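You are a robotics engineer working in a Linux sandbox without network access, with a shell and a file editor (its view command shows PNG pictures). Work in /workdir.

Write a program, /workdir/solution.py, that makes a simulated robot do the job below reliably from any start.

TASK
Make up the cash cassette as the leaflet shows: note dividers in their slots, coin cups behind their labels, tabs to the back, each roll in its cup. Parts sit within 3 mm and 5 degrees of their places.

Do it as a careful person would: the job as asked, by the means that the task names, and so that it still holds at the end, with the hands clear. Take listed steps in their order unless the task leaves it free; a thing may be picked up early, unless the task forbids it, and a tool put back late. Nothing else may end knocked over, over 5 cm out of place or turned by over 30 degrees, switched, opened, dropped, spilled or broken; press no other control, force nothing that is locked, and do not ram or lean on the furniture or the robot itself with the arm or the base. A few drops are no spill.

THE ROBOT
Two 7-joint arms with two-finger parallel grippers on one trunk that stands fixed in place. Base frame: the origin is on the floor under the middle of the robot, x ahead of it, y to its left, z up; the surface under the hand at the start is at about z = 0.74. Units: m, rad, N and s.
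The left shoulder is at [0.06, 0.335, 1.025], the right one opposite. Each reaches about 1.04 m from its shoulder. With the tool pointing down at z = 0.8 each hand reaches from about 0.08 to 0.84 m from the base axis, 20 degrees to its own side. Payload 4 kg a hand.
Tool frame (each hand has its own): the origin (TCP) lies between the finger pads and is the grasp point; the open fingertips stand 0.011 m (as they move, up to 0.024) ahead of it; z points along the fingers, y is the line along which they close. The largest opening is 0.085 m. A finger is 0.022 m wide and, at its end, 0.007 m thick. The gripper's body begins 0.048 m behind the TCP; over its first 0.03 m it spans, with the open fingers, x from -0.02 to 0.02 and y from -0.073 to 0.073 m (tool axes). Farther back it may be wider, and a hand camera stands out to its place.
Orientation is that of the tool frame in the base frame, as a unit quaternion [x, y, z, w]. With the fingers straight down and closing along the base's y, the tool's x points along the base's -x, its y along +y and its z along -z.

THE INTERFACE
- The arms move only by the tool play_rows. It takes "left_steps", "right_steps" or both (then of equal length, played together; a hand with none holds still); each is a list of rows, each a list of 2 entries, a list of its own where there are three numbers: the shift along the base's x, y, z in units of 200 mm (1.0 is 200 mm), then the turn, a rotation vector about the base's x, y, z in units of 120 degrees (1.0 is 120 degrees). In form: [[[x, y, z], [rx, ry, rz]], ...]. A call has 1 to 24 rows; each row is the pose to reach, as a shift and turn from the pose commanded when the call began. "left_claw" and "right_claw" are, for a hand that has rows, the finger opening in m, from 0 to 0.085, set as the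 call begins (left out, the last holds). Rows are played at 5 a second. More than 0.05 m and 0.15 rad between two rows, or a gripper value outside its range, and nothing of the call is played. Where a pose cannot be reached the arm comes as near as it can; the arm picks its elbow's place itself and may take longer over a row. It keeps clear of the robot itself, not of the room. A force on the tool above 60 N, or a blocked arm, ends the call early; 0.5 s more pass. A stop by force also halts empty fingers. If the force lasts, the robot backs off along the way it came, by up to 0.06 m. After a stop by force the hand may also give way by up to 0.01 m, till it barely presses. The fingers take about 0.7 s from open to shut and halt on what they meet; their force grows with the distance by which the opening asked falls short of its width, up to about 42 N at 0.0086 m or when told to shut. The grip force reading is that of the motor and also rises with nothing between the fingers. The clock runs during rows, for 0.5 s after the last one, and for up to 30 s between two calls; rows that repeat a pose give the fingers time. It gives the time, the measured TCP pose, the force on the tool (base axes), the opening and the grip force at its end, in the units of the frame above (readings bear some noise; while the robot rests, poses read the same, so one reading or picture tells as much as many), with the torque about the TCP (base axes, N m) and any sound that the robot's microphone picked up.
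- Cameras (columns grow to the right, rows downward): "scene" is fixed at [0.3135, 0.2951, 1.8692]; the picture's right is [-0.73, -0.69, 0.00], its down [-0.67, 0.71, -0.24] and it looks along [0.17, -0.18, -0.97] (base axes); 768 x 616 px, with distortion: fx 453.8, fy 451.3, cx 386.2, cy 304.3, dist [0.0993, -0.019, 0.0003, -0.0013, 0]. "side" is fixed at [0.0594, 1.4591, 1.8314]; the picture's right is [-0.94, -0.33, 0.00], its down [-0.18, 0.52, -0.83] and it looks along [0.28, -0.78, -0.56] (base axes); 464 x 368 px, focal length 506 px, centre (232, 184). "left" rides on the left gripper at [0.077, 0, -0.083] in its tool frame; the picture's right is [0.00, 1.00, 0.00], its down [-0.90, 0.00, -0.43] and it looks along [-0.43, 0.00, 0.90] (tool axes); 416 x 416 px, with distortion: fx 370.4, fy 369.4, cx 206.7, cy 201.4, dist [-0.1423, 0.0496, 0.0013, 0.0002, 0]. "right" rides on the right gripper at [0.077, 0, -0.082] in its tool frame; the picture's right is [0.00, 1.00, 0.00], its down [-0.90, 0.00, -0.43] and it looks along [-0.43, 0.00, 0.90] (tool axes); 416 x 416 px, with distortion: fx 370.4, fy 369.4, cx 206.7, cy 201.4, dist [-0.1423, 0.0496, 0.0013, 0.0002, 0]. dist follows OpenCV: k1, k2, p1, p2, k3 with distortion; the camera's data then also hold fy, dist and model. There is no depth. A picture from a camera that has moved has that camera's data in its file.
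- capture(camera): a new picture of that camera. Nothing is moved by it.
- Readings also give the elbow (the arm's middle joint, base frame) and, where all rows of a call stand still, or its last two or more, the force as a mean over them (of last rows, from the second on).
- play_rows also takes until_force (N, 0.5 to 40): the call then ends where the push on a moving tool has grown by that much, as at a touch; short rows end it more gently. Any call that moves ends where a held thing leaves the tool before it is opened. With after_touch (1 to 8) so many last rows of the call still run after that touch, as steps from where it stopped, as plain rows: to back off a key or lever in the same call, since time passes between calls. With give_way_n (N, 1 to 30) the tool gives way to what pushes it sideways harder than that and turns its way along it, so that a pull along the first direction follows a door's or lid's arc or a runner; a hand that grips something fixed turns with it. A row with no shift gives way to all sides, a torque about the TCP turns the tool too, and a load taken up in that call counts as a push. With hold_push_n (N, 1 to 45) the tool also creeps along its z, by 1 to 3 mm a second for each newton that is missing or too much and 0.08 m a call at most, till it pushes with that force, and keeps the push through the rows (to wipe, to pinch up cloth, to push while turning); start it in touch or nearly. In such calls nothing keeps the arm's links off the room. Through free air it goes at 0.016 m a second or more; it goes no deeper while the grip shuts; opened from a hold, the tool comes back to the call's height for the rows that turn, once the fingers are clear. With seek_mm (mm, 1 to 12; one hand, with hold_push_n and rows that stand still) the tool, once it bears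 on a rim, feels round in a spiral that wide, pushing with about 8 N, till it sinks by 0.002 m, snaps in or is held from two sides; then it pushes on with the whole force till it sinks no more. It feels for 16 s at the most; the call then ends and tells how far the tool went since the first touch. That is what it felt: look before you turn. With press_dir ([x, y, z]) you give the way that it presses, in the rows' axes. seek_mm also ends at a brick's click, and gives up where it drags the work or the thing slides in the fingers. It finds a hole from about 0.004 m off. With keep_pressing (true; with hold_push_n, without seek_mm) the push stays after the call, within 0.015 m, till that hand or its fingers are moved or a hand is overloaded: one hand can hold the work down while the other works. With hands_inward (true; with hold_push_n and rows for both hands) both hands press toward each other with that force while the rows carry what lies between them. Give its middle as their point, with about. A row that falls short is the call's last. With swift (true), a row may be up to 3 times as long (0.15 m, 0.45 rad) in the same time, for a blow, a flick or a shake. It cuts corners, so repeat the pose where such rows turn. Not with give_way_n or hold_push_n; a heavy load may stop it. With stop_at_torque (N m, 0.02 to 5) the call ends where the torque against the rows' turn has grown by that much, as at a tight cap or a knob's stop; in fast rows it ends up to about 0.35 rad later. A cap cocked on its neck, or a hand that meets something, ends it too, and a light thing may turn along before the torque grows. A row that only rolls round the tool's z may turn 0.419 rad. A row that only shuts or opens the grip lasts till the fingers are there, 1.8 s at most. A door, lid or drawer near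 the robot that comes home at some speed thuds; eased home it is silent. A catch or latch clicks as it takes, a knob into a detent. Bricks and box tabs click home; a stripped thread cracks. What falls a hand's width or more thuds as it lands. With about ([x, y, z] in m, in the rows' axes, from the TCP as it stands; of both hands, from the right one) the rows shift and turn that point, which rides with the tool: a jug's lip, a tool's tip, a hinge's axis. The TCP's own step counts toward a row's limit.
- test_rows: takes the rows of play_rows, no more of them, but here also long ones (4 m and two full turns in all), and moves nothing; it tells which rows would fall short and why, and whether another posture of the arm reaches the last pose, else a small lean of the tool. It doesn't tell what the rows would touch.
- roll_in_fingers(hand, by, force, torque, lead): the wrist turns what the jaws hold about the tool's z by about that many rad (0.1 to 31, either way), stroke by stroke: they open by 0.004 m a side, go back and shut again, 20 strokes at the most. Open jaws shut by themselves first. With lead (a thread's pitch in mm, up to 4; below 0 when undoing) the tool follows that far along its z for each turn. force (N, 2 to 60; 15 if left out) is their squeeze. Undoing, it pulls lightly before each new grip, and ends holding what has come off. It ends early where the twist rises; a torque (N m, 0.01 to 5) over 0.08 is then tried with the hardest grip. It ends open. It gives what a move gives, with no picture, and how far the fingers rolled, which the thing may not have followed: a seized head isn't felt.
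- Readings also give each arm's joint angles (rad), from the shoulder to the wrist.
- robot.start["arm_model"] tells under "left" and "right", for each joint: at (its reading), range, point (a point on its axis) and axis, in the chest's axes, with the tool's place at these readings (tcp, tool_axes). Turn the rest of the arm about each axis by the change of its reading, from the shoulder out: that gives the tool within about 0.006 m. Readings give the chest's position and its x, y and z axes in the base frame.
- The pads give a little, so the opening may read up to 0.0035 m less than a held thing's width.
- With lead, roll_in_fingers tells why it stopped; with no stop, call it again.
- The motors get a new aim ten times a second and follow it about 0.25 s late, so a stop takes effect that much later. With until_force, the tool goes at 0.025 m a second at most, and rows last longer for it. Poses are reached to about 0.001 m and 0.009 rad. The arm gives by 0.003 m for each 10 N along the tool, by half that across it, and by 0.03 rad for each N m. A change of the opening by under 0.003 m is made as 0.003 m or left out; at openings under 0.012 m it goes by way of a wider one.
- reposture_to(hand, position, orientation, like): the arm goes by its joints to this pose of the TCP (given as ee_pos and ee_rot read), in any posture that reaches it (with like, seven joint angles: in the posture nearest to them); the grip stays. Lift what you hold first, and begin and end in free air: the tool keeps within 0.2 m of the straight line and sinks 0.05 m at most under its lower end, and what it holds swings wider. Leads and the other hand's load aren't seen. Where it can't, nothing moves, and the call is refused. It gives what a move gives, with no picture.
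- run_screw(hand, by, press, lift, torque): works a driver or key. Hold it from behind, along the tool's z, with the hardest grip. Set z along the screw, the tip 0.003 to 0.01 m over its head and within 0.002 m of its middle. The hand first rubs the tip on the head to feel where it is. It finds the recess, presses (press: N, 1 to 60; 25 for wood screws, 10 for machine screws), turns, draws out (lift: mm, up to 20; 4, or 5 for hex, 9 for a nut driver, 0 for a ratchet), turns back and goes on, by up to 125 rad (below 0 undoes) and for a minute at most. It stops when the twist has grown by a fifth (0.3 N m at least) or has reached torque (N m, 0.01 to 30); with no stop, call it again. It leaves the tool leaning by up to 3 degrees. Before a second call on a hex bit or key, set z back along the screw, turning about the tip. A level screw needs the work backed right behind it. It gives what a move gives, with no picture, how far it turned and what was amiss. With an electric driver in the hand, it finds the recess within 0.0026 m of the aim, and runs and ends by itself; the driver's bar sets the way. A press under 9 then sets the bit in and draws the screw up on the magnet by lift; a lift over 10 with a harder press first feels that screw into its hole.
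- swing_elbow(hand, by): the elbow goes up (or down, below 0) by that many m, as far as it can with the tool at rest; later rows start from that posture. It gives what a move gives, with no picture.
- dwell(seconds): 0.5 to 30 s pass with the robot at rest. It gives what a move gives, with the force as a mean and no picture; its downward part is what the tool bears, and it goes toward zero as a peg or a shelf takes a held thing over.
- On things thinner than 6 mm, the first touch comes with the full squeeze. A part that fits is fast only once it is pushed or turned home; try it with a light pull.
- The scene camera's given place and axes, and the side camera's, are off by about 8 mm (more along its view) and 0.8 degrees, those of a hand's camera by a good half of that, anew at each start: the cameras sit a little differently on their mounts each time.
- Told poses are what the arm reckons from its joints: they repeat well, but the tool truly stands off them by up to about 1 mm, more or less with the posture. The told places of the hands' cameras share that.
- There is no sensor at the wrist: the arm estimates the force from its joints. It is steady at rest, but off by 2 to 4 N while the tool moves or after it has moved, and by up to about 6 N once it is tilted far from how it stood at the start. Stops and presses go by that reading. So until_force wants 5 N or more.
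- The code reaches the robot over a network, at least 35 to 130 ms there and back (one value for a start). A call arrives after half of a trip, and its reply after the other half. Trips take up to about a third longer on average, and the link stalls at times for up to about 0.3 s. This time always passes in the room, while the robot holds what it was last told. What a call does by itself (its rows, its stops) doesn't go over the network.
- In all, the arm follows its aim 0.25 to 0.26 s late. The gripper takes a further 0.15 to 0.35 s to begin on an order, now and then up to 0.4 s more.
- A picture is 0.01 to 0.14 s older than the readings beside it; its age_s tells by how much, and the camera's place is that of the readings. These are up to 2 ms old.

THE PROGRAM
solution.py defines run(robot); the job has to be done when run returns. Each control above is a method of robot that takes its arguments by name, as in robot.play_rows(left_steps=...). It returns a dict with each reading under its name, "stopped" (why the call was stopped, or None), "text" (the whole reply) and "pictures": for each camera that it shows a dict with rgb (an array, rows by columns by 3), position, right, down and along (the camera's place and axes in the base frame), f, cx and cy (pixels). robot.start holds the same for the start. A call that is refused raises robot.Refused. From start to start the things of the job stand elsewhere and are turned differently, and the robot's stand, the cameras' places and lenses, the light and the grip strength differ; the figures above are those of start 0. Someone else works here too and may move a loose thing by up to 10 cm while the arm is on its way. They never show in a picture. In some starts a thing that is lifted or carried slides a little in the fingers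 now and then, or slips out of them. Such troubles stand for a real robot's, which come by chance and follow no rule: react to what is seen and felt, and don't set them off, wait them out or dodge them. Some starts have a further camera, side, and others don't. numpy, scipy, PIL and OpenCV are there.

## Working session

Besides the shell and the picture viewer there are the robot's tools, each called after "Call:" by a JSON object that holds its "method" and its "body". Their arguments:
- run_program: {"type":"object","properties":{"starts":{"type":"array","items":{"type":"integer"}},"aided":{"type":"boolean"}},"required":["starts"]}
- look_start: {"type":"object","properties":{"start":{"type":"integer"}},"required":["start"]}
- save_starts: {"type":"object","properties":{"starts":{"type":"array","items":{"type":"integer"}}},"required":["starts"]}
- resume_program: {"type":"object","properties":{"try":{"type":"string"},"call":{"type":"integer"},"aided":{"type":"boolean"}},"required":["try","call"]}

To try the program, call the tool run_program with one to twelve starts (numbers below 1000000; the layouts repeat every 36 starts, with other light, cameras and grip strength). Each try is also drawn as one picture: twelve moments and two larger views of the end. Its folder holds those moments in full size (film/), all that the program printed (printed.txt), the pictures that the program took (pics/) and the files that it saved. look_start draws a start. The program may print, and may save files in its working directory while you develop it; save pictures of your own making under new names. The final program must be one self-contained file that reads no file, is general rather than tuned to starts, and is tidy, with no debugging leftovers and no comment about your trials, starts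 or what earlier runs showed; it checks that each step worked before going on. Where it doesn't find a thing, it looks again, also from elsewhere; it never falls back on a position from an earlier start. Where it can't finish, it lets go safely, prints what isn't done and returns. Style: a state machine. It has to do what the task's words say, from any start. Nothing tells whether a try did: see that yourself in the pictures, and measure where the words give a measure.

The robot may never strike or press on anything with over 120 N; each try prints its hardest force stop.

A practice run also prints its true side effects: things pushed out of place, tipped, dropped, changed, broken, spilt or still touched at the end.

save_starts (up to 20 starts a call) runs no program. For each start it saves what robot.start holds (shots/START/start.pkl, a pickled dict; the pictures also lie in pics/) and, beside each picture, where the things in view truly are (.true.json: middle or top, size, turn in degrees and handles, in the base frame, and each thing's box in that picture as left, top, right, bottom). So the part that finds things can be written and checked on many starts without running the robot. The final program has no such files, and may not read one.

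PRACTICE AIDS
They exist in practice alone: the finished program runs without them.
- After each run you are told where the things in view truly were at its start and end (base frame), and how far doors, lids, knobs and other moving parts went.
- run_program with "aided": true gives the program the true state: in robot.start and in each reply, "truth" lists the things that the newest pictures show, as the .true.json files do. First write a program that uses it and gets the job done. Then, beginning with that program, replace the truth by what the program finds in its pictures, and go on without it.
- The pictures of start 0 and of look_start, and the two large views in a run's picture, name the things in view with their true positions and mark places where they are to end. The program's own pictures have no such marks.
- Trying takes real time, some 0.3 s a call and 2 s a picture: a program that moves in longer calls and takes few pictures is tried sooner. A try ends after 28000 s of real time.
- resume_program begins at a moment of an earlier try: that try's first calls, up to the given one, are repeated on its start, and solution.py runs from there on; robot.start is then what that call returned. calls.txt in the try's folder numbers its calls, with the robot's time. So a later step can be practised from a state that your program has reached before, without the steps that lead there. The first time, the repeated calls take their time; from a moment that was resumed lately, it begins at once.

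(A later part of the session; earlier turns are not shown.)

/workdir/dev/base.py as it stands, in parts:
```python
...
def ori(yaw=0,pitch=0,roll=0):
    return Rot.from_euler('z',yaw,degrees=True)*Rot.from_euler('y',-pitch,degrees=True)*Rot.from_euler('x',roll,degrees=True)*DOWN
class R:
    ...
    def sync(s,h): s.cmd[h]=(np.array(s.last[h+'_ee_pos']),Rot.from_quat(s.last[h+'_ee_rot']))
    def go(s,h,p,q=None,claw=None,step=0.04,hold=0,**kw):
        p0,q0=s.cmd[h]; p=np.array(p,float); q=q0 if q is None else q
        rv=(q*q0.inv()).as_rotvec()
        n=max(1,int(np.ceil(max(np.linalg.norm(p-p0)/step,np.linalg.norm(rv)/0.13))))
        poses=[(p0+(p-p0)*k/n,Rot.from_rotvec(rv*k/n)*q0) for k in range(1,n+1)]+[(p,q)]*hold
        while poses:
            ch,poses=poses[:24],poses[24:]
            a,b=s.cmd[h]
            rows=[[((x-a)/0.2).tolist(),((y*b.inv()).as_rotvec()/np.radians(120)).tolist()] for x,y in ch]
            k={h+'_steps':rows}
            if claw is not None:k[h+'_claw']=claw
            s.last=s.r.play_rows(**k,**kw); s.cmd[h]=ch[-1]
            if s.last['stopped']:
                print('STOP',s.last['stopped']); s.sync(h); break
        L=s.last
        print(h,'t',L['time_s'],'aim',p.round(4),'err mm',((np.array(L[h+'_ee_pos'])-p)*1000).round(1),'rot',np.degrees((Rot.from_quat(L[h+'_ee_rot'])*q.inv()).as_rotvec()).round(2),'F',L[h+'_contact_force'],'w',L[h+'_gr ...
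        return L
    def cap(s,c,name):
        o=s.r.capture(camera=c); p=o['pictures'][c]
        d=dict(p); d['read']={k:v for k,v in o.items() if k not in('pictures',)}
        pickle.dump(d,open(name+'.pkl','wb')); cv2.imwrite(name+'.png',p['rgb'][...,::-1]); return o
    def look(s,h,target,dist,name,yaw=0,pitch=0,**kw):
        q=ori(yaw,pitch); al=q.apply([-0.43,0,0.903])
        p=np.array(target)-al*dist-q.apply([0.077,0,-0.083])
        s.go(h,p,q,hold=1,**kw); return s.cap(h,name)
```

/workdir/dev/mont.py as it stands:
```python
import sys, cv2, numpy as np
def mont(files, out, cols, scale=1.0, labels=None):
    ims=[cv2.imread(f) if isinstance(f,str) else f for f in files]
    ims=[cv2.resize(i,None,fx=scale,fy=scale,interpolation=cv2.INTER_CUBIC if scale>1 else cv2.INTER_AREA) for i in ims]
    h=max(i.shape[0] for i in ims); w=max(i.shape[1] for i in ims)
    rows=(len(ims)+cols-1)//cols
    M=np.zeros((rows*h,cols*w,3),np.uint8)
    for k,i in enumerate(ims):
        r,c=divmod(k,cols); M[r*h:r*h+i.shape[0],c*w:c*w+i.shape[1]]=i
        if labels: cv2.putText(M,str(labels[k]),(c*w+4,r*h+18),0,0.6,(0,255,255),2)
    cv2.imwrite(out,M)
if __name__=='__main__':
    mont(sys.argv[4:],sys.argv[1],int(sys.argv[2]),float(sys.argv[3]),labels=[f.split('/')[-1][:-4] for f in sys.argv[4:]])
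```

View /workdir/view/a.png

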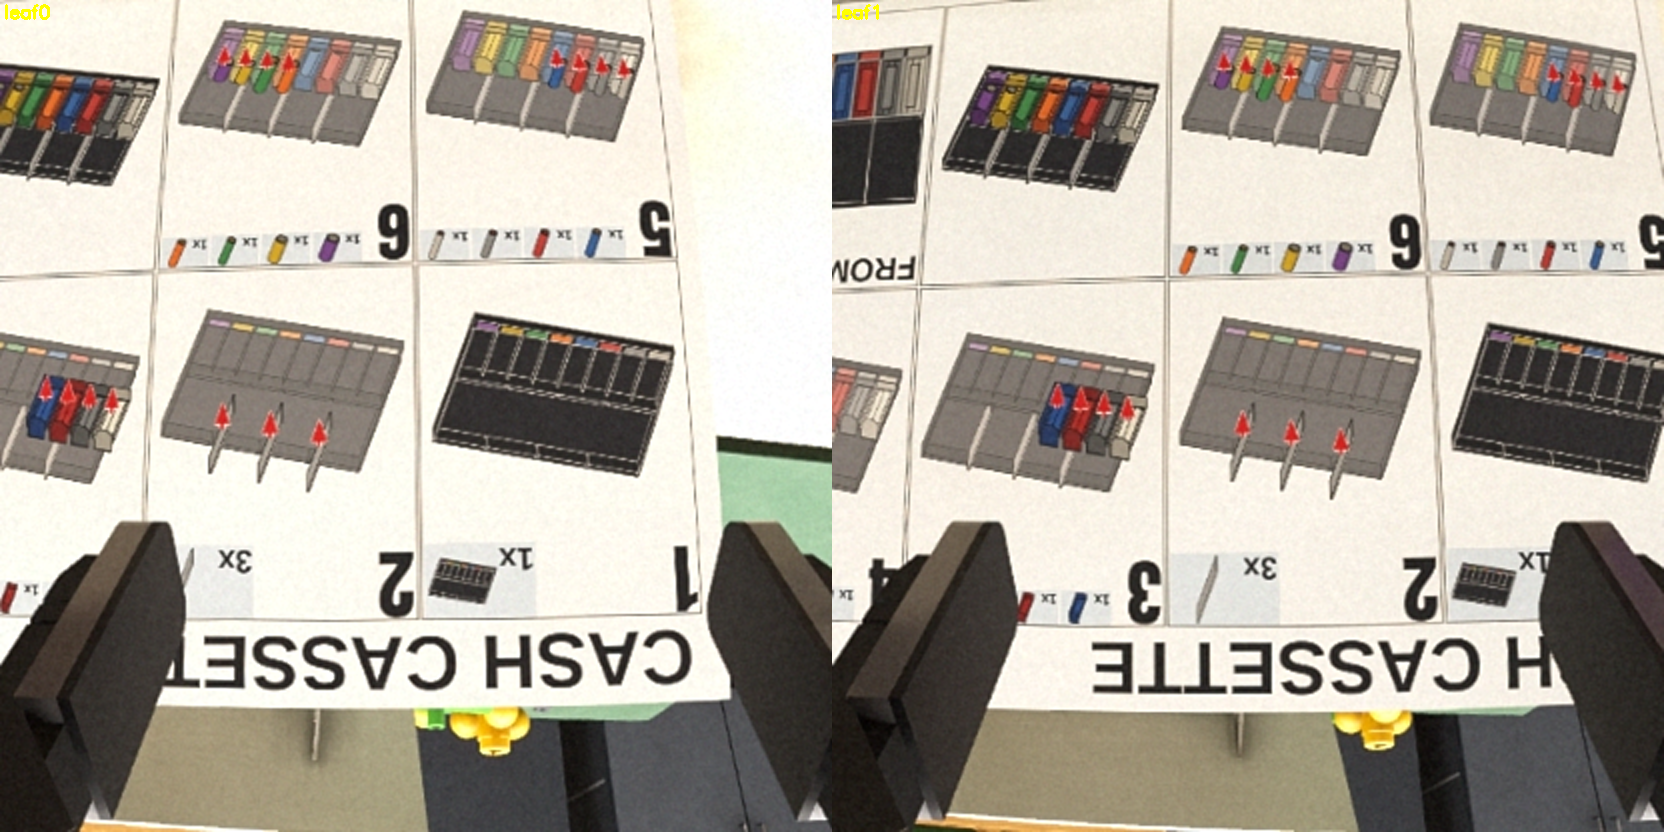

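View /workdir/view/b.png

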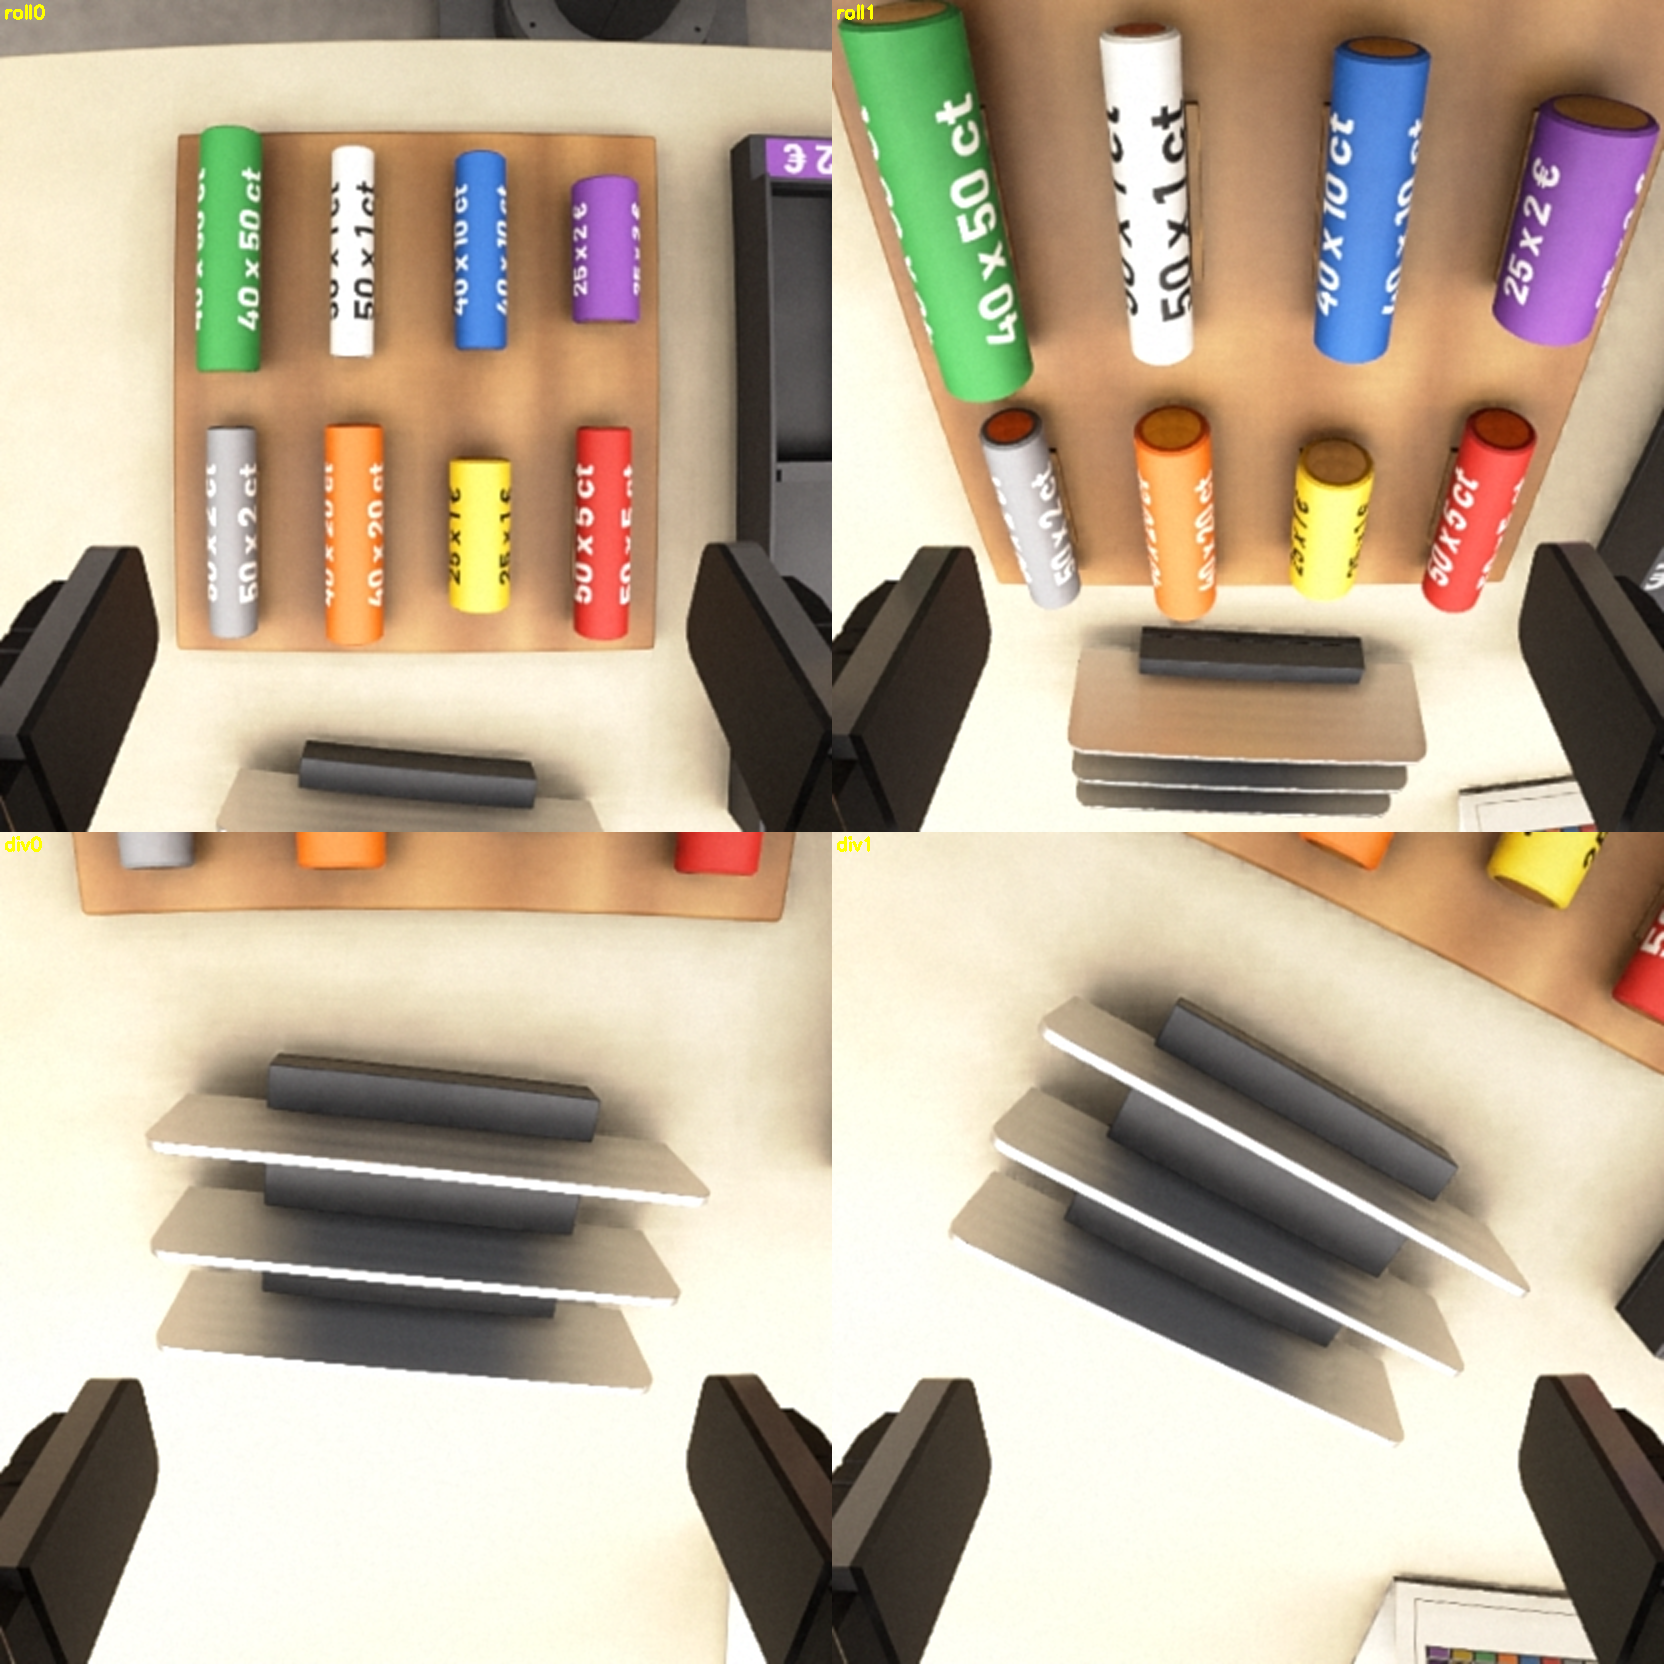

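```bash
cd /workdir; python3 - <<'E'
s=open('dev/base.py').read()
s=s.replace("""                print('STOP',s.last['stopped']); s.sync(h); break
""","""                print('STOP',s.last['stopped']); s.sync(h); break
            if np.linalg.norm(np.array(s.last[h+'_ee_pos'])-s.cmd[h][0])>0.008 or (Rot.from_quat(s.last[h+'_ee_rot'])*s.cmd[h][1].inv()).magnitude()>0.04:
                print('SHORT',s.last['text']); s.sync(h); break
""")
open('dev/base.py','w').write(s)
E
cat dev/base.py > solution.py; cat >> solution.py <<'E'
def run(robot):
    r=R(robot)
    r.go('right',[0.45,-0.4,1.0])
    r.look('left',[0.58,0.05,0.76],0.42,'cas0',pitch=-10)
    r.look('left',[0.66,0.13,0.76],0.24,'cas1',pitch=0)
    r.look('left',[0.50,0.13,0.76],0.24,'cas2',pitch=0)
    r.look('left',[0.56,0.14,0.77],0.16,'cas3',pitch=-15)
    r.look('left',[0.72,0.14,0.77],0.17,'cas4',pitch=0)
    r.look('left',[0.66,0.39,0.76],0.24,'cup0',pitch=0)
    r.look('left',[0.56,0.40,0.76],0.38,'cup1',pitch=-20)
    r.look('left',[0.48,0.382,0.76],0.18,'cup2',pitch=-25)
    r.look('left',[0.65,0.39,0.76],0.24,'cup3',pitch=15,yaw=90)
    r.look('left',[0.49,0.28,0.76],0.22,'cup4',pitch=20,yaw=90)
    r.look('left',[0.55,0.15,0.76],0.24,'cas5',pitch=10,yaw=90)
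    r.look('left',[0.52,0.15,0.76],0.22,'cas6',pitch=0,yaw=180)
    r.look('left',[0.49,0.33,0.76],0.22,'cup5',pitch=10,yaw=180)
    r.look('left',[0.55,0.2,0.76],0.30,'cas7',pitch=20,yaw=270)
    r.go('left',[0.45,0.35,1.0])
    r.look('right',[0.742,-0.274,0.76],0.24,'div2',pitch=20,yaw=-97)
    r.go('right',[0.700,-0.19,0.85],ori(-7),claw=0.0)
    r.go('right',[0.700,-0.19,0.85],ori(-97),claw=0.0,hold=3)
    r.cap('right','closed')
    r.go('right',[0.665,-0.265,0.85],ori(-97))
    r.go('right',[0.665,-0.265,0.775],step=0.02)
    L=r.go('right',[0.71,-0.27,0.775],step=0.005,until_force=25)
    print(L['text'])
    print(robot.test_rows(right_steps=[[[0,0,0.5],[0,0,0]],[[1,0,0.5],[0,0,0]]]))
    r.go('right',[0.665,-0.265,0.775],step=0.02)
    r.go('right',[0.665,-0.265,0.9],step=0.02)
E
python3 - <<'E'
import json,numpy as np
out=[]
for i in range(36):
    j=json.load(open(f'/workdir/shots/{i}/pics/000_scene.true.json'))
    d=[t for t in j['things'] if 'divider' in t['name']]
    a=np.radians(d[0]['yaw']+90); n=np.array([np.cos(a),np.sin(a)])
    out.append((i,round(max(float((np.array(t['centre'][:2])-[0.06,-0.33])@n) for t in d),3)))
print(sorted(out,key=lambda x:x[1]))
E
```

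```text
[(0, 0.582), (26, 0.586), (24, 0.608), (14, 0.611), (18, 0.611), (21, 0.611), (27, 0.616), (33, 0.632), (8, 0.641), (16, 0.647), (5, 0.655), (2, 0.66), (28, 0.674), (6, 0.689), (32, 0.691), (19, 0.693), (7, 0.697), (10, 0.702), (34, 0.714), (13, 0.715), (15, 0.716), (29, 0.722), (17, 0.728), (3, 0.729), (11, 0.731), (4, 0.741), (31, 0.743), (35, 0.749), (12, 0.75), (25, 0.752), (20, 0.753), (9, 0.79), (23, 0.807), (30, 0.839), (1, 0.852), (22, 0.887)]
```

Call:
{"method": "run_program", "body": {"starts": [10]}}

```text
start 10: the program ran to its end; ended at 55 s after 41 calls; force stops 0; side effects: none; picture: runs/005_start10/film.png
truly, at the start (base frame, m): note divider middle [0.71, -0.271, 0.769], turned -97.0 degrees; note divider middle [0.742, -0.274, 0.769], turned -97.0 degrees; note divider middle [0.774, -0.278, 0.769], turned -97.0 degrees; one cent cup middle [0.631, 0.349, 0.767], turned -96.0 degrees; two cent cup middle [0.463, 0.537, 0.767], turned -74.0 degrees; five cent cup middle [0.501, 0.453, 0.767], turned -98.0 degrees; ten cent cup middle [0.488, 0.28, 0.767], turned -99.0 degrees; twenty cent cup middle [0.681, 0.428, 0.767], turned 90.0 degrees; fifty cent cup middle [0.659, 0.509, 0.767], turned -99.0 degrees; one euro cup middle [0.48, 0.382, 0.767], turned -96.0 degrees; two euro cup middle [0.682, 0.28, 0.767], turned -86.0 degrees; one cent roll middle [0.48, -0.294, 0.758], turned -91.0 degrees; two cent roll middle [0.591, -0.343, 0.76], turned -91.0 degrees; five cent roll middle [0.593, -0.194, 0.761], turned -91.0 degrees; ten cent roll middle [0.481, -0.242, 0.76], turned -91.0 degrees; twenty cent roll middle [0.592, -0.294, 0.761], turned -91.0 degrees
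truly, at the end (base frame, m): note divider middle [0.733, -0.274, 0.769], turned -97.0 degrees; note divider middle [0.765, -0.278, 0.769], turned -97.0 degrees; note divider middle [0.797, -0.282, 0.769], turned -97.0 degrees; one cent cup middle [0.631, 0.349, 0.767], turned -96.0 degrees; two cent cup middle [0.463, 0.537, 0.767], turned -74.0 degrees; five cent cup middle [0.501, 0.453, 0.767], turned -98.0 degrees; ten cent cup middle [0.488, 0.28, 0.767], turned -99.0 degrees; twenty cent cup middle [0.681, 0.428, 0.767], turned 90.0 degrees; fifty cent cup middle [0.659, 0.509, 0.767], turned -99.0 degrees; one euro cup middle [0.48, 0.382, 0.767], turned -96.0 degrees; two euro cup middle [0.682, 0.28, 0.767], turned -86.0 degrees; one cent roll middle [0.48, -0.294, 0.758], turned -91.0 degrees; two cent roll middle [0.591, -0.343, 0.76], turned -91.0 degrees; five cent roll middle [0.593, -0.194, 0.761], turned -91.0 degrees; ten cent roll middle [0.481, -0.242, 0.76], turned -91.0 degrees; twenty cent roll middle [0.592, -0.294, 0.761], turned -91.0 degrees
 4.7] rot [0.73 0.46 3.79] F [-0.6, -0.8, -0.7] w 0.085 0.0 [0.304, 1.358, -0.379, 0.04, 0.7, 1.868, 1.276] []
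right t 42.4 aim [ 0.7  -0.19  0.85] err mm [ 0.2 -0.7 -0.2] rot [ 0.11 -0.01  0.  ] F [0.2, 0.9, 1.5] w 0.0 29.9 [-0.014, 1.091, -0.682, 0.85, 0.609, 1.354, 2.527] []
right t 46.2 aim [ 0.7  -0.19  0.85] err mm [ 0.3 -0.6 -0.3] rot [-0.09 -0.08  0.11] F [1.7, -1.3, 1.5] w 0.0 30.5 [0.082, 1.035, -0.375, 0.855, 0.335, 1.299, 1.077] []
right t 47.5 aim [ 0.665 -0.265  0.85 ] err mm [ 0.  -0.2  0. ] rot [ 0.08 -0.09  0.19] F [0.0, 1.2, 0.0] w 0.0 30.0 [-0.084, 0.92, -0.415, 1.124, 0.356, 1.162, 1.129] []
right t 48.9 aim [ 0.665 -0.265  0.775] err mm [0.5 0.1 0. ] rot [-0.09 -0.08  0.19] F [-0.4, -0.2, 0.9] w 0.0 30.4 [-0.072, 1.016, -0.384, 1.18, 0.386, 1.014, 1.105] []
right t 51.5 aim [ 0.71  -0.27   0.775] err mm [ 0.3 -0.4  0.7] rot [-0.16  0.01  0.11] F [-2.2, -0.6, 0.7] w 0.0 30.5 [-0.054, 1.115, -0.382, 0.937, 0.377, 1.148, 1.169] []
time_s: 51.5
left_ee_pos: [0.4499, 0.3499, 0.9998]
left_ee_rot: [0.697, 0.695, -0.123, 0.124]
left_contact_force: [0.3, 0.5, -0.2]
left_wrist_torque: [0.09, 0.04, 0.05]
left_gripper_width: 0.085
left_grip_force: 0.1
left_joint angles: [-0.103, 0.305, 0.281, 1.721, -0.426, 1.288, -1.037]
left_elbow: [0.1869, 0.3489, 1.426]
right_ee_pos: [0.7103, -0.2704, 0.7757]
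right_ee_rot: [0.748, 0.663, -0.001, 0.001]
right_contact_force: [-2.2, -0.6, 0.7]
right_wrist_torque: [-0.09, -0.14, -0.07]
right_gripper_width: 0.0
right_grip_force: 30.5
right_joint angles: [-0.054, 1.115, -0.382, 0.937, 0.377, 1.148, 1.169]
right_elbow: [0.4361, -0.3561, 1.212]
right joints allow a turn about the tool's z of: [4.712, -2.094]
chest position: [0.0, 0.0, 1.0249]
chest axes: [[1.0, 0.0, 0.0], [0.0, 1.0, 0.0], [0.0, 0.0, 1.0]]
{'stopped': None, 'text': 'right hand would fall short: row 2 (row 2: joint 4 at its end (1 is at the shoulder); short by 0.134 m and 0.0 rad; no clear posture reaches the last pose from here)', 'right hand would fall short': 'row 2 (row 2: joint 4 at its end (1 is at the shoulder); short by 0.134 m and 0.0 rad; no clear posture reaches the last pose from here)', 'pictures': {}}
right t 52.8 aim [ 0.665 -0.265  0.775] err mm [ 0.7 -1.2  0.9] rot [-0.1  -0.24  0.19] F [-1.6, -1.0, 0.0] w 0.0 30.3 [-0.073, 1.014, -0.38, 1.182, 0.384, 1.011, 1.107] []
right t 54.8 aim [ 0.665 -0.265  0.9  ] err mm [ 0.1 -0.4  0.2] rot [-0.09 -0.08  0.11] F [-0.4, 1.2, 0.8] w 0.0 30.2 [-0.077, 0.869, -0.417, 1.054, 0.33, 1.278, 1.15] []
```

```bash
cd /workdir; R=runs/005_start10; grep -E "^(left|right) t|fell|short|SHORT" $R/printed.txt | cut -c1-250| head -22; python3 dev/mont.py view/a.png 3 1.5 $R/cas[012346].png;  python3 dev/mont.py view/b.png 3 1.5 $R/cup[0-5].png
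```

```text
right t 1.6 aim [ 0.45 -0.4   1.  ] err mm [-0.7 -0.4  0.2] rot [0.34 0.   0.11] F [-0.4, 0.1, 1.7] w 0.085 0.0 [-0.986, 0.518, -1.216, 1.691, 0.504, 1.292, 2.813] []
left t 3.7 aim [0.5294 0.05   1.0697] err mm [ 0.1 -0.1 -0.6] rot [ 0.01 -0.02  0.11] F [-0.6, 0.2, -0.5] w 0.085 0.1 [0.239, 0.834, -0.834, 0.703, 0.468, 1.888, 2.36] []
left t 5.8 aim [0.6338 0.13   0.8937] err mm [-0.2  0.3 -0.1] rot [-0.11  0.   -0.11] F [0.5, -0.9, 0.3] w 0.085 0.2 [0.021, 0.953, -0.764, 1.059, 0.616, 1.337, 2.454] []
left t 7.7 aim [0.4738 0.13   0.8937] err mm [-0.7  0.3 -0. ] rot [-0.23 -0.23 -0.11] F [0.8, 0.0, 1.0] w 0.085 0.1 [-0.082, 0.677, -0.853, 1.679, 0.574, 1.051, 2.189] []
left t 9.4 aim [0.5838 0.14   0.8273] err mm [-0.2  0.3 -0.6] rot [-0.03  0.06 -0.23] F [-0.1, -0.4, 0.6] w 0.085 0.1 [0.01, 1.105, -0.775, 1.016, 0.552, 1.466, 2.496] []
left t 11.2 aim [0.7239 0.14   0.8405] err mm [ 0.1  0.2 -0.4] rot [ 0.   -0.11 -0.11] F [0.1, 1.3, -0.9] w 0.085 0.0 [0.113, 1.206, -0.707, 0.597, 0.656, 1.464, 2.653] []
left t 13.5 aim [0.6338 0.39   0.8937] err mm [-0.2  0.2  0.4] rot [-0.23 -0.34 -0.11] F [1.0, 0.7, 0.4] w 0.085 0.0 [-0.48, 0.897, -0.805, 1.215, 0.628, 1.271, 2.84] []
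left t 15.2 aim [0.5678 0.4    1.034 ] err mm [ 0.3 -0.3  0.1] rot [-0.13 -0.08 -0.09] F [0.8, -1.4, 0.0] w 0.085 0.0 [-0.344, 0.899, -0.771, 0.717, 0.529, 2.014, 2.995] []
left t 17.3 aim [0.5133 0.382  0.8323] err mm [-0.2  0.3  0.1] rot [-0.02  0.07 -0.11] F [0.2, -0.1, 0.4] w 0.085 0.0 [-0.443, 1.028, -0.757, 1.26, 0.557, 1.532, 2.813] []
left t 20.8 aim [0.65   0.3301 0.8824] err mm [ 0.1 -0.4 -0.5] rot [ 0.03 -0.08 -0.01] F [0.0, 0.2, 0.0] w 0.085 0.0 [-0.003, 0.846, -0.284, 1.162, 0.497, 1.246, 1.192] []
left t 22.7 aim [0.49   0.2239 0.8627] err mm [-0.1 -0.2 -0.2] rot [-0.05  0.09 -0.07] F [1.1, -0.1, 0.1] w 0.085 0.0 [0.281, 0.651, -0.271, 1.672, 0.532, 1.086, 0.747] []
left t 24.4 aim [0.55   0.101  0.8871] err mm [ 0.  -0.6  0.1] rot [0.14 0.07 0.09] F [0.5, 0.6, -0.2] w 0.085 0.1 [0.342, 0.778, -0.346, 1.281, 0.407, 1.246, 0.806] []
left t 27.9 aim [0.5376 0.15   0.8757] err mm [-0.2  0.2  0. ] rot [-0.11  0.    0.11] F [0.0, 0.4, 0.0] w 0.085 0.0 [0.34, 0.639, -0.026, 1.532, 0.016, 0.969, -0.372] []
left t 30.0 aim [0.5274 0.33   0.8708] err mm [ 0.3  0.2 -0.1] rot [ 0.1   0.21 -0.12] F [-0.3, 0.5, -0.1] w 0.085 0.1 [-0.012, 0.675, -0.017, 1.496, 0.014, 1.148, -0.007] []
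left t 33.5 aim [0.55   0.3131 0.9188] err mm [ 0.4 -0.2  0.4] rot [-0.12 -0.11 -0.15] F [0.3, 0.6, -0.4] w 0.085 0.0 [-0.035, 0.585, 0.234, 1.553, -0.517, 1.157, -1.087] []
left t 35.1 aim [0.45 0.35 1.  ] err mm [ 0.2 -0.3  0.1] rot [-0.04 -0.19 -0.13] F [0.3, 0.7, 0.2] w 0.085 0.1 [-0.103, 0.305, 0.281, 1.721, -0.426, 1.288, -1.038] []
SHORT time_s: 39.0
right hand out of reach, approached as far as the arm can: row 14 (row 14: joint 4 at its end (1 is at the shoulder); short by 0.016 m and 0.07 rad)
right t 39.0 aim [ 0.7506 -0.2042  0.8767] err mm [-13.3  -7.5   4.7] rot [0.73 0.46 3.79] F [-0.6, -0.8, -0.7] w 0.085 0.0 [0.304, 1.358, -0.379, 0.04, 0.7, 1.868, 1.276] []
right t 42.4 aim [ 0.7  -0.19  0.85] err mm [ 0.2 -0.7 -0.2] rot [ 0.11 -0.01  0.  ] F [0.2, 0.9, 1.5] w 0.0 29.9 [-0.014, 1.091, -0.682, 0.85, 0.609, 1.354, 2.527] []
right t 46.2 aim [ 0.7  -0.19  0.85] err mm [ 0.3 -0.6 -0.3] rot [-0.09 -0.08  0.11] F [1.7, -1.3, 1.5] w 0.0 30.5 [0.082, 1.035, -0.375, 0.855, 0.335, 1.299, 1.077] []
right t 47.5 aim [ 0.665 -0.265  0.85 ] err mm [ 0.  -0.2  0. ] rot [ 0.08 -0.09  0.19] F [0.0, 1.2, 0.0] w 0.0 30.0 [-0.084, 0.92, -0.415, 1.124, 0.356, 1.162, 1.129] []
```

View /workdir/view/a.png

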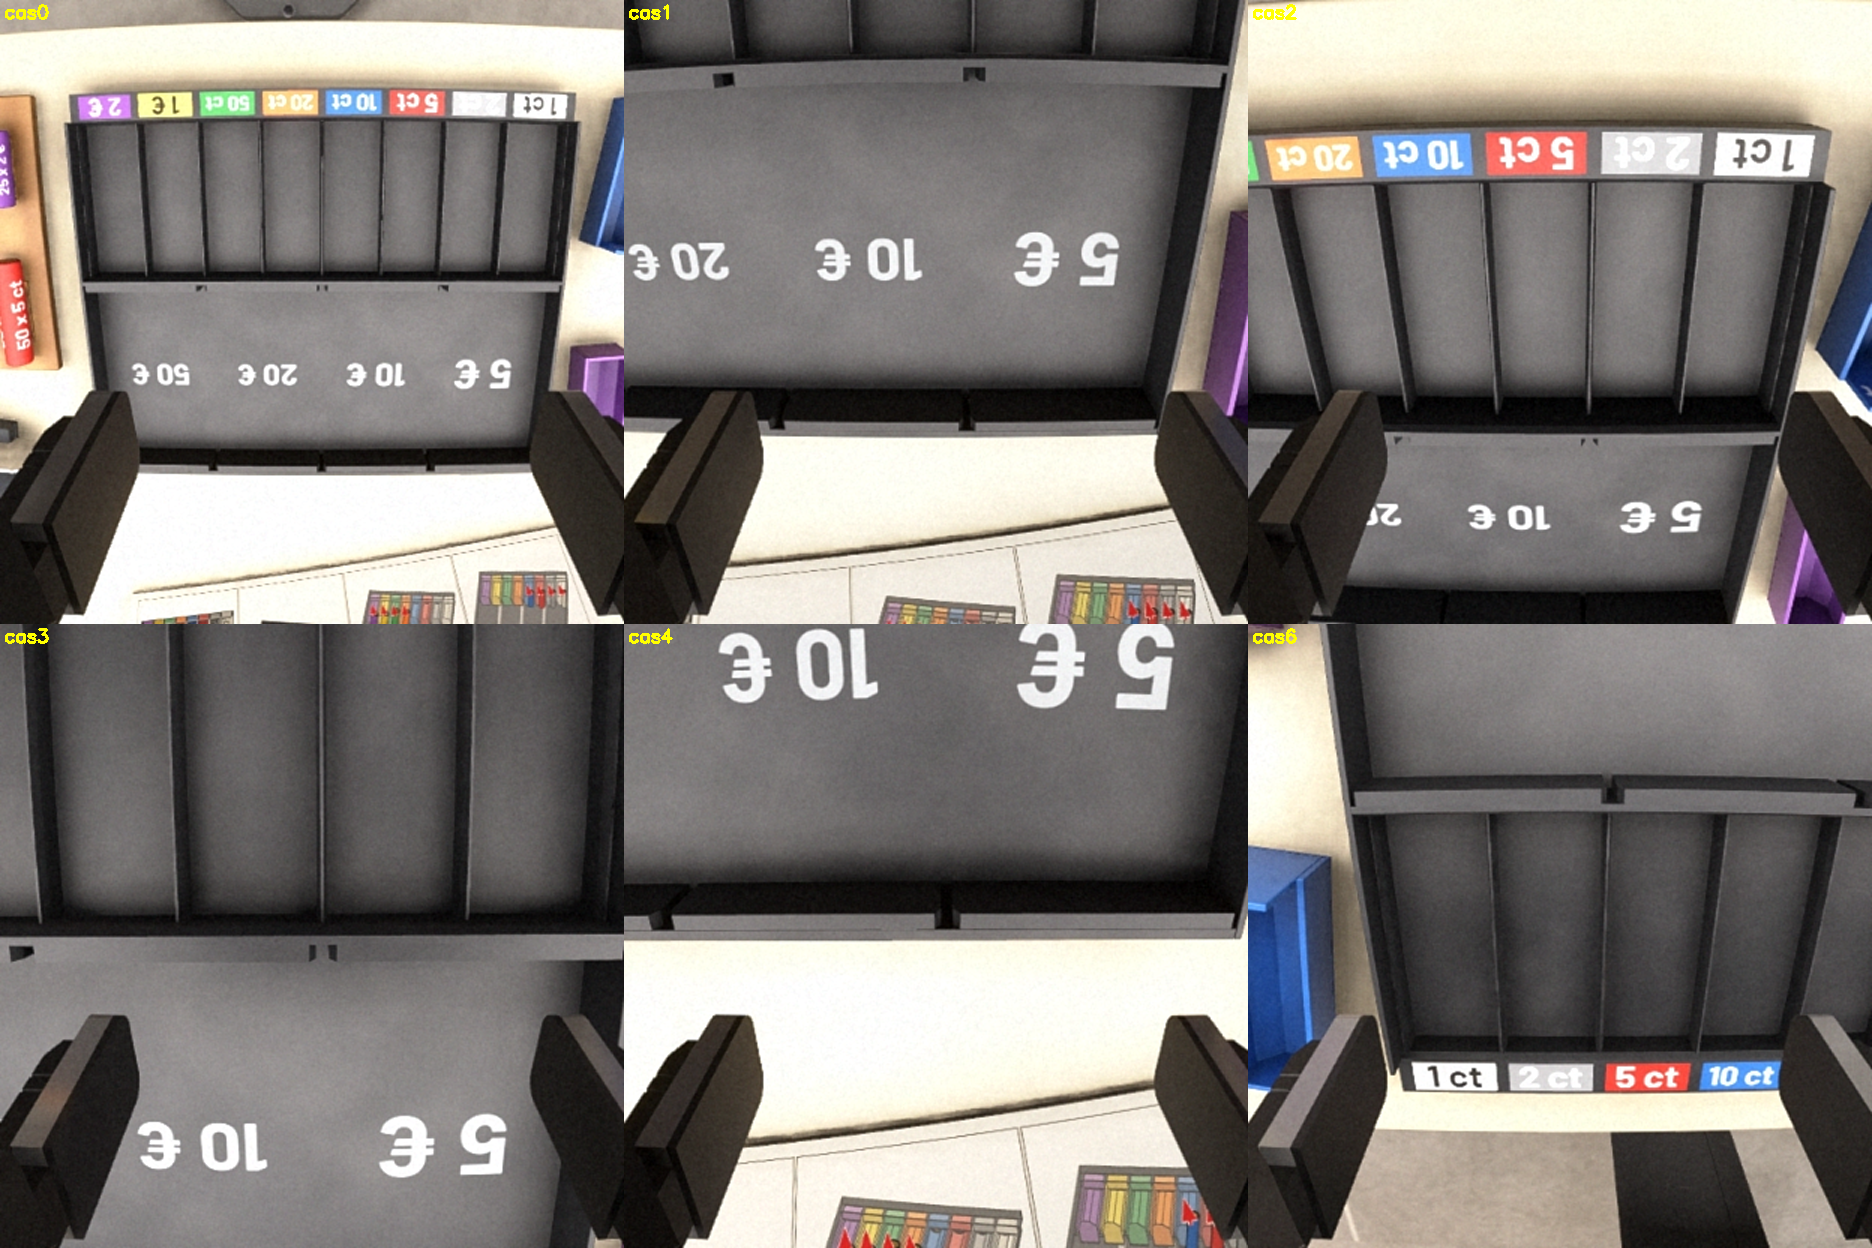

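View /workdir/view/b.png

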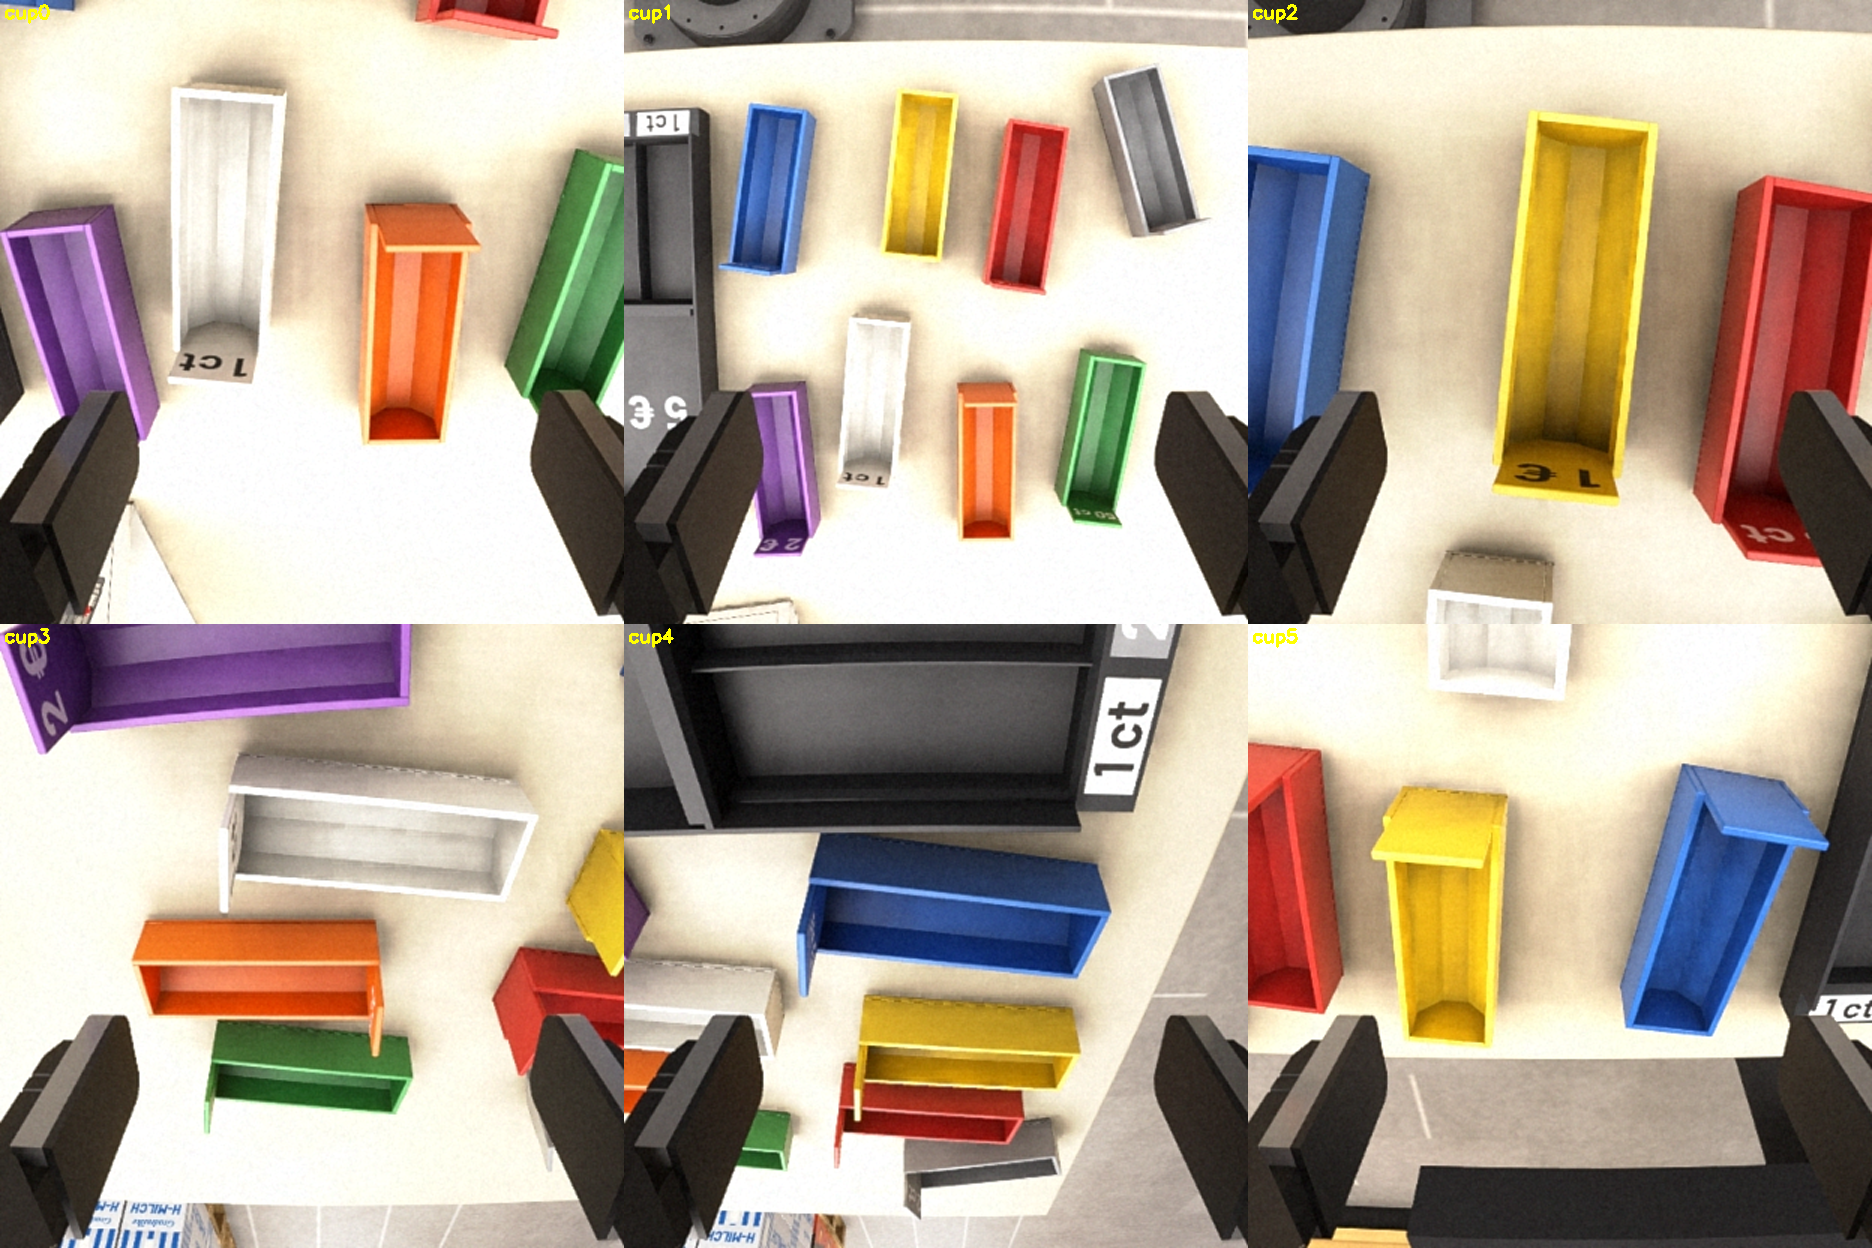

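```bash
cd /workdir; cat > dev/tri.py <<'E'
import pickle,numpy as np,cv2
np.set_printoptions(suppress=True,precision=4,linewidth=200)
def load(n,R='runs/005_start10'): return pickle.load(open(f'{R}/{n}.pkl','rb'))
def ray(p,u,v):
    K=np.array([[p['f'],0,p['cx']],[0,p.get('fy',p['f']),p['cy']],[0,0,1]])
    x=cv2.undistortPoints(np.array([[[u,v]]],float),K,np.array(p['dist']))[0,0]
    d=x[0]*p['right']+x[1]*p['down']+p['along']; return p['position'],d/np.linalg.norm(d)
def tri(name,obs,sc=1.5,R='runs/005_start10'):
    A=np.zeros((3,3));b=np.zeros(3);rs=[];T=416*sc
    for n,u,v in obs:
        o,d=ray(load(n,R),(u%T)/sc,(v%T)/sc); M=np.eye(3)-np.outer(d,d);A+=M;b+=M@o;rs.append((M,o))
    X=np.linalg.solve(A,b); print(name,X,[round(float(np.linalg.norm(M@(X-o)))*1000,1) for M,o in rs])
if __name__=='__main__':
    tri('lab1 front-left',[('cas0',567,94),('cas2',1817,138),('cas6',1415,1089),('cup4',1131,795)])
    tri('lab1 back-left',[('cas0',565,118),('cas2',1810,176),('cas6',1411,1063),('cup4',1084,793)])
    tri('lab1 back-right',[('cas0',512,117),('cas2',1714,175),('cas6',1496,1064),('cup4',1105,675)])
    tri('front corner',[('cas0',575,93),('cas2',1829,136),('cas6',1404,1090),('cup4',1134,810)])
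    tri('side top front',[('cas0',580,122),('cas2',1834,190),('cas6',1392,1074),('cup4',1080,829)])
    tri('mid slot 1',[('cas0',443,289),('cas1',974,74),('cas3',322,953),('cas6',1611,796)])
    tri('mid slot 2',[('cas0',322,289),('cas1',723,79),('cas3',21,953),('cas6',1864,799)])
    tri('back slot 1',[('cas0',430,467),('cas1',966,425),('cas4',947,921)])
    tri('rib2 back top',[('cas0',443,272),('cas2',1590,413),('cas3',322,921),('cas1',972,52)])
    tri('5 corner',[('cas0',487,387),('cas1',1084,285),('cas2',1667,531),('cas3',467,1174),('cas4',1115,708)])
    tri('yellow front rim R',[('cup1',898,88),('cup2',1531,112),('cup5',1492,1045),('cup4',1079,1048)])
    tri('yellow tab top R',[('cup2',1493,495),('cup5',1485,865),('cup4',854,1088)])
    tri('yellow tab top L',[('cup2',1617,503),('cup5',1372,858),('cup4',854,1119)])
    tri('blue front rim R',[('cup1',750,103),('cup5',1712,1035),('cup4',1110,909)])
    tri('blue front foot R',[('cas2',1872,200),('cup4',1097,866)])
    tri('orange far rim L',[('cup0',445,443),('cup1',1014,539),('cup3',149,1017)])
    tri('orange tab top L',[('cup0',481,250),('cup1',1019,405),('cup3',380,1054)])
    for n,o in [('rack top c1',[('div0',268,1066),('div1',1174,1006),('roll0',301,759),('roll1',1139,656)]),('rack top c2',[('div0',599,1102),('div1',1457,1168),('roll0',537,779),('roll1',1364,668)]),('rack foot c1',[('div0',277,1052),('div1',1181,997),('roll0',306,741),('roll1',1143,626)]),('div top',[('div0',152,1147),('div1',1043,1033)]),('div top',[('div0',706,1200),('div1',1526,1294)])]:
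        tri(n,o,2,'runs/004_start10')
E
python3 dev/tri.py; python3 - <<'E'
import cv2,numpy as np,sys
sys.path.insert(0,'dev');from mont import *
R='runs/005_start10/'
def crop(n,u,v,r=40):
    im=cv2.imread(R+n+'.png'); im=cv2.copyMakeBorder(im,r,r,r,r,0); u=int(u%624/1.5);v=int(v%624/1.5)
    c=im[v:v+2*r,u:u+2*r]; return cv2.resize((255*(c/255.)**0.55).astype(np.uint8),(400,400),interpolation=cv2.INTER_CUBIC)
mont([crop('cas4',947,910,30),crop('cas4',665,910,30),crop('cas6',1611,790,25),crop('cas3',322,930),crop('cas3',50,930),crop('cup4',1070,730,80)],'view/a.png',3)
E
```

```text
lab1 front-left [0.4269 0.2258 0.758 ] [6.6, 5.7, 7.5, 4.9]
lab1 back-left [0.4428 0.2259 0.7573] [6.6, 5.4, 7.4, 5.0]
lab1 back-right [0.4439 0.1857 0.759 ] [6.7, 5.4, 7.6, 5.0]
front corner [0.4257 0.2312 0.7583] [6.9, 5.3, 7.7, 5.2]
side top front [0.4455 0.2319 0.7687] [6.7, 5.0, 7.6, 4.6]
mid slot 1 [0.5684 0.141  0.7745] [4.9, 2.5, 2.2, 9.6]
mid slot 2 [0.5689 0.0538 0.7757] [4.4, 2.8, 2.6, 9.6]
back slot 1 [0.7149 0.1441 0.7756] [1.7, 0.9, 1.6]
rib2 back top [0.5583 0.1444 0.763 ] [3.9, 0.7, 2.2, 2.1]
5 corner [0.6579 0.1956 0.7466] [1.2, 1.4, 2.3, 2.3, 1.0]
yellow front rim R [0.4159 0.3701 0.7578] [4.0, 2.7, 7.5, 2.3]
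yellow tab top R [0.5312 0.3588 0.7874] [5.2, 5.4, 3.4]
yellow tab top L [0.534  0.3939 0.7868] [4.5, 4.6, 2.2]
blue front rim R [0.4252 0.2667 0.7617] [6.6, 7.7, 2.5]
blue front foot R [0.4518 0.1091 0.9116] [41.5, 41.5]
orange far rim L [0.7366 0.4561 0.7586] [3.4, 0.9, 3.4]
orange tab top L [0.6234 0.4512 0.7864] [3.7, 3.4, 6.8]
rack top c1 [ 0.6885 -0.3183  0.7586] [1.2, 1.2, 2.0, 1.4]
rack top c2 [ 0.6989 -0.2183  0.7581] [0.7, 0.8, 1.3, 0.8]
rack foot c1 [ 0.6873 -0.3179  0.7441] [1.3, 1.0, 2.0, 1.5]
div top [ 0.7028 -0.3469  0.7875] [0.2, 0.2]
div top [ 0.7175 -0.1933  0.79  ] [0.2, 0.2]
```

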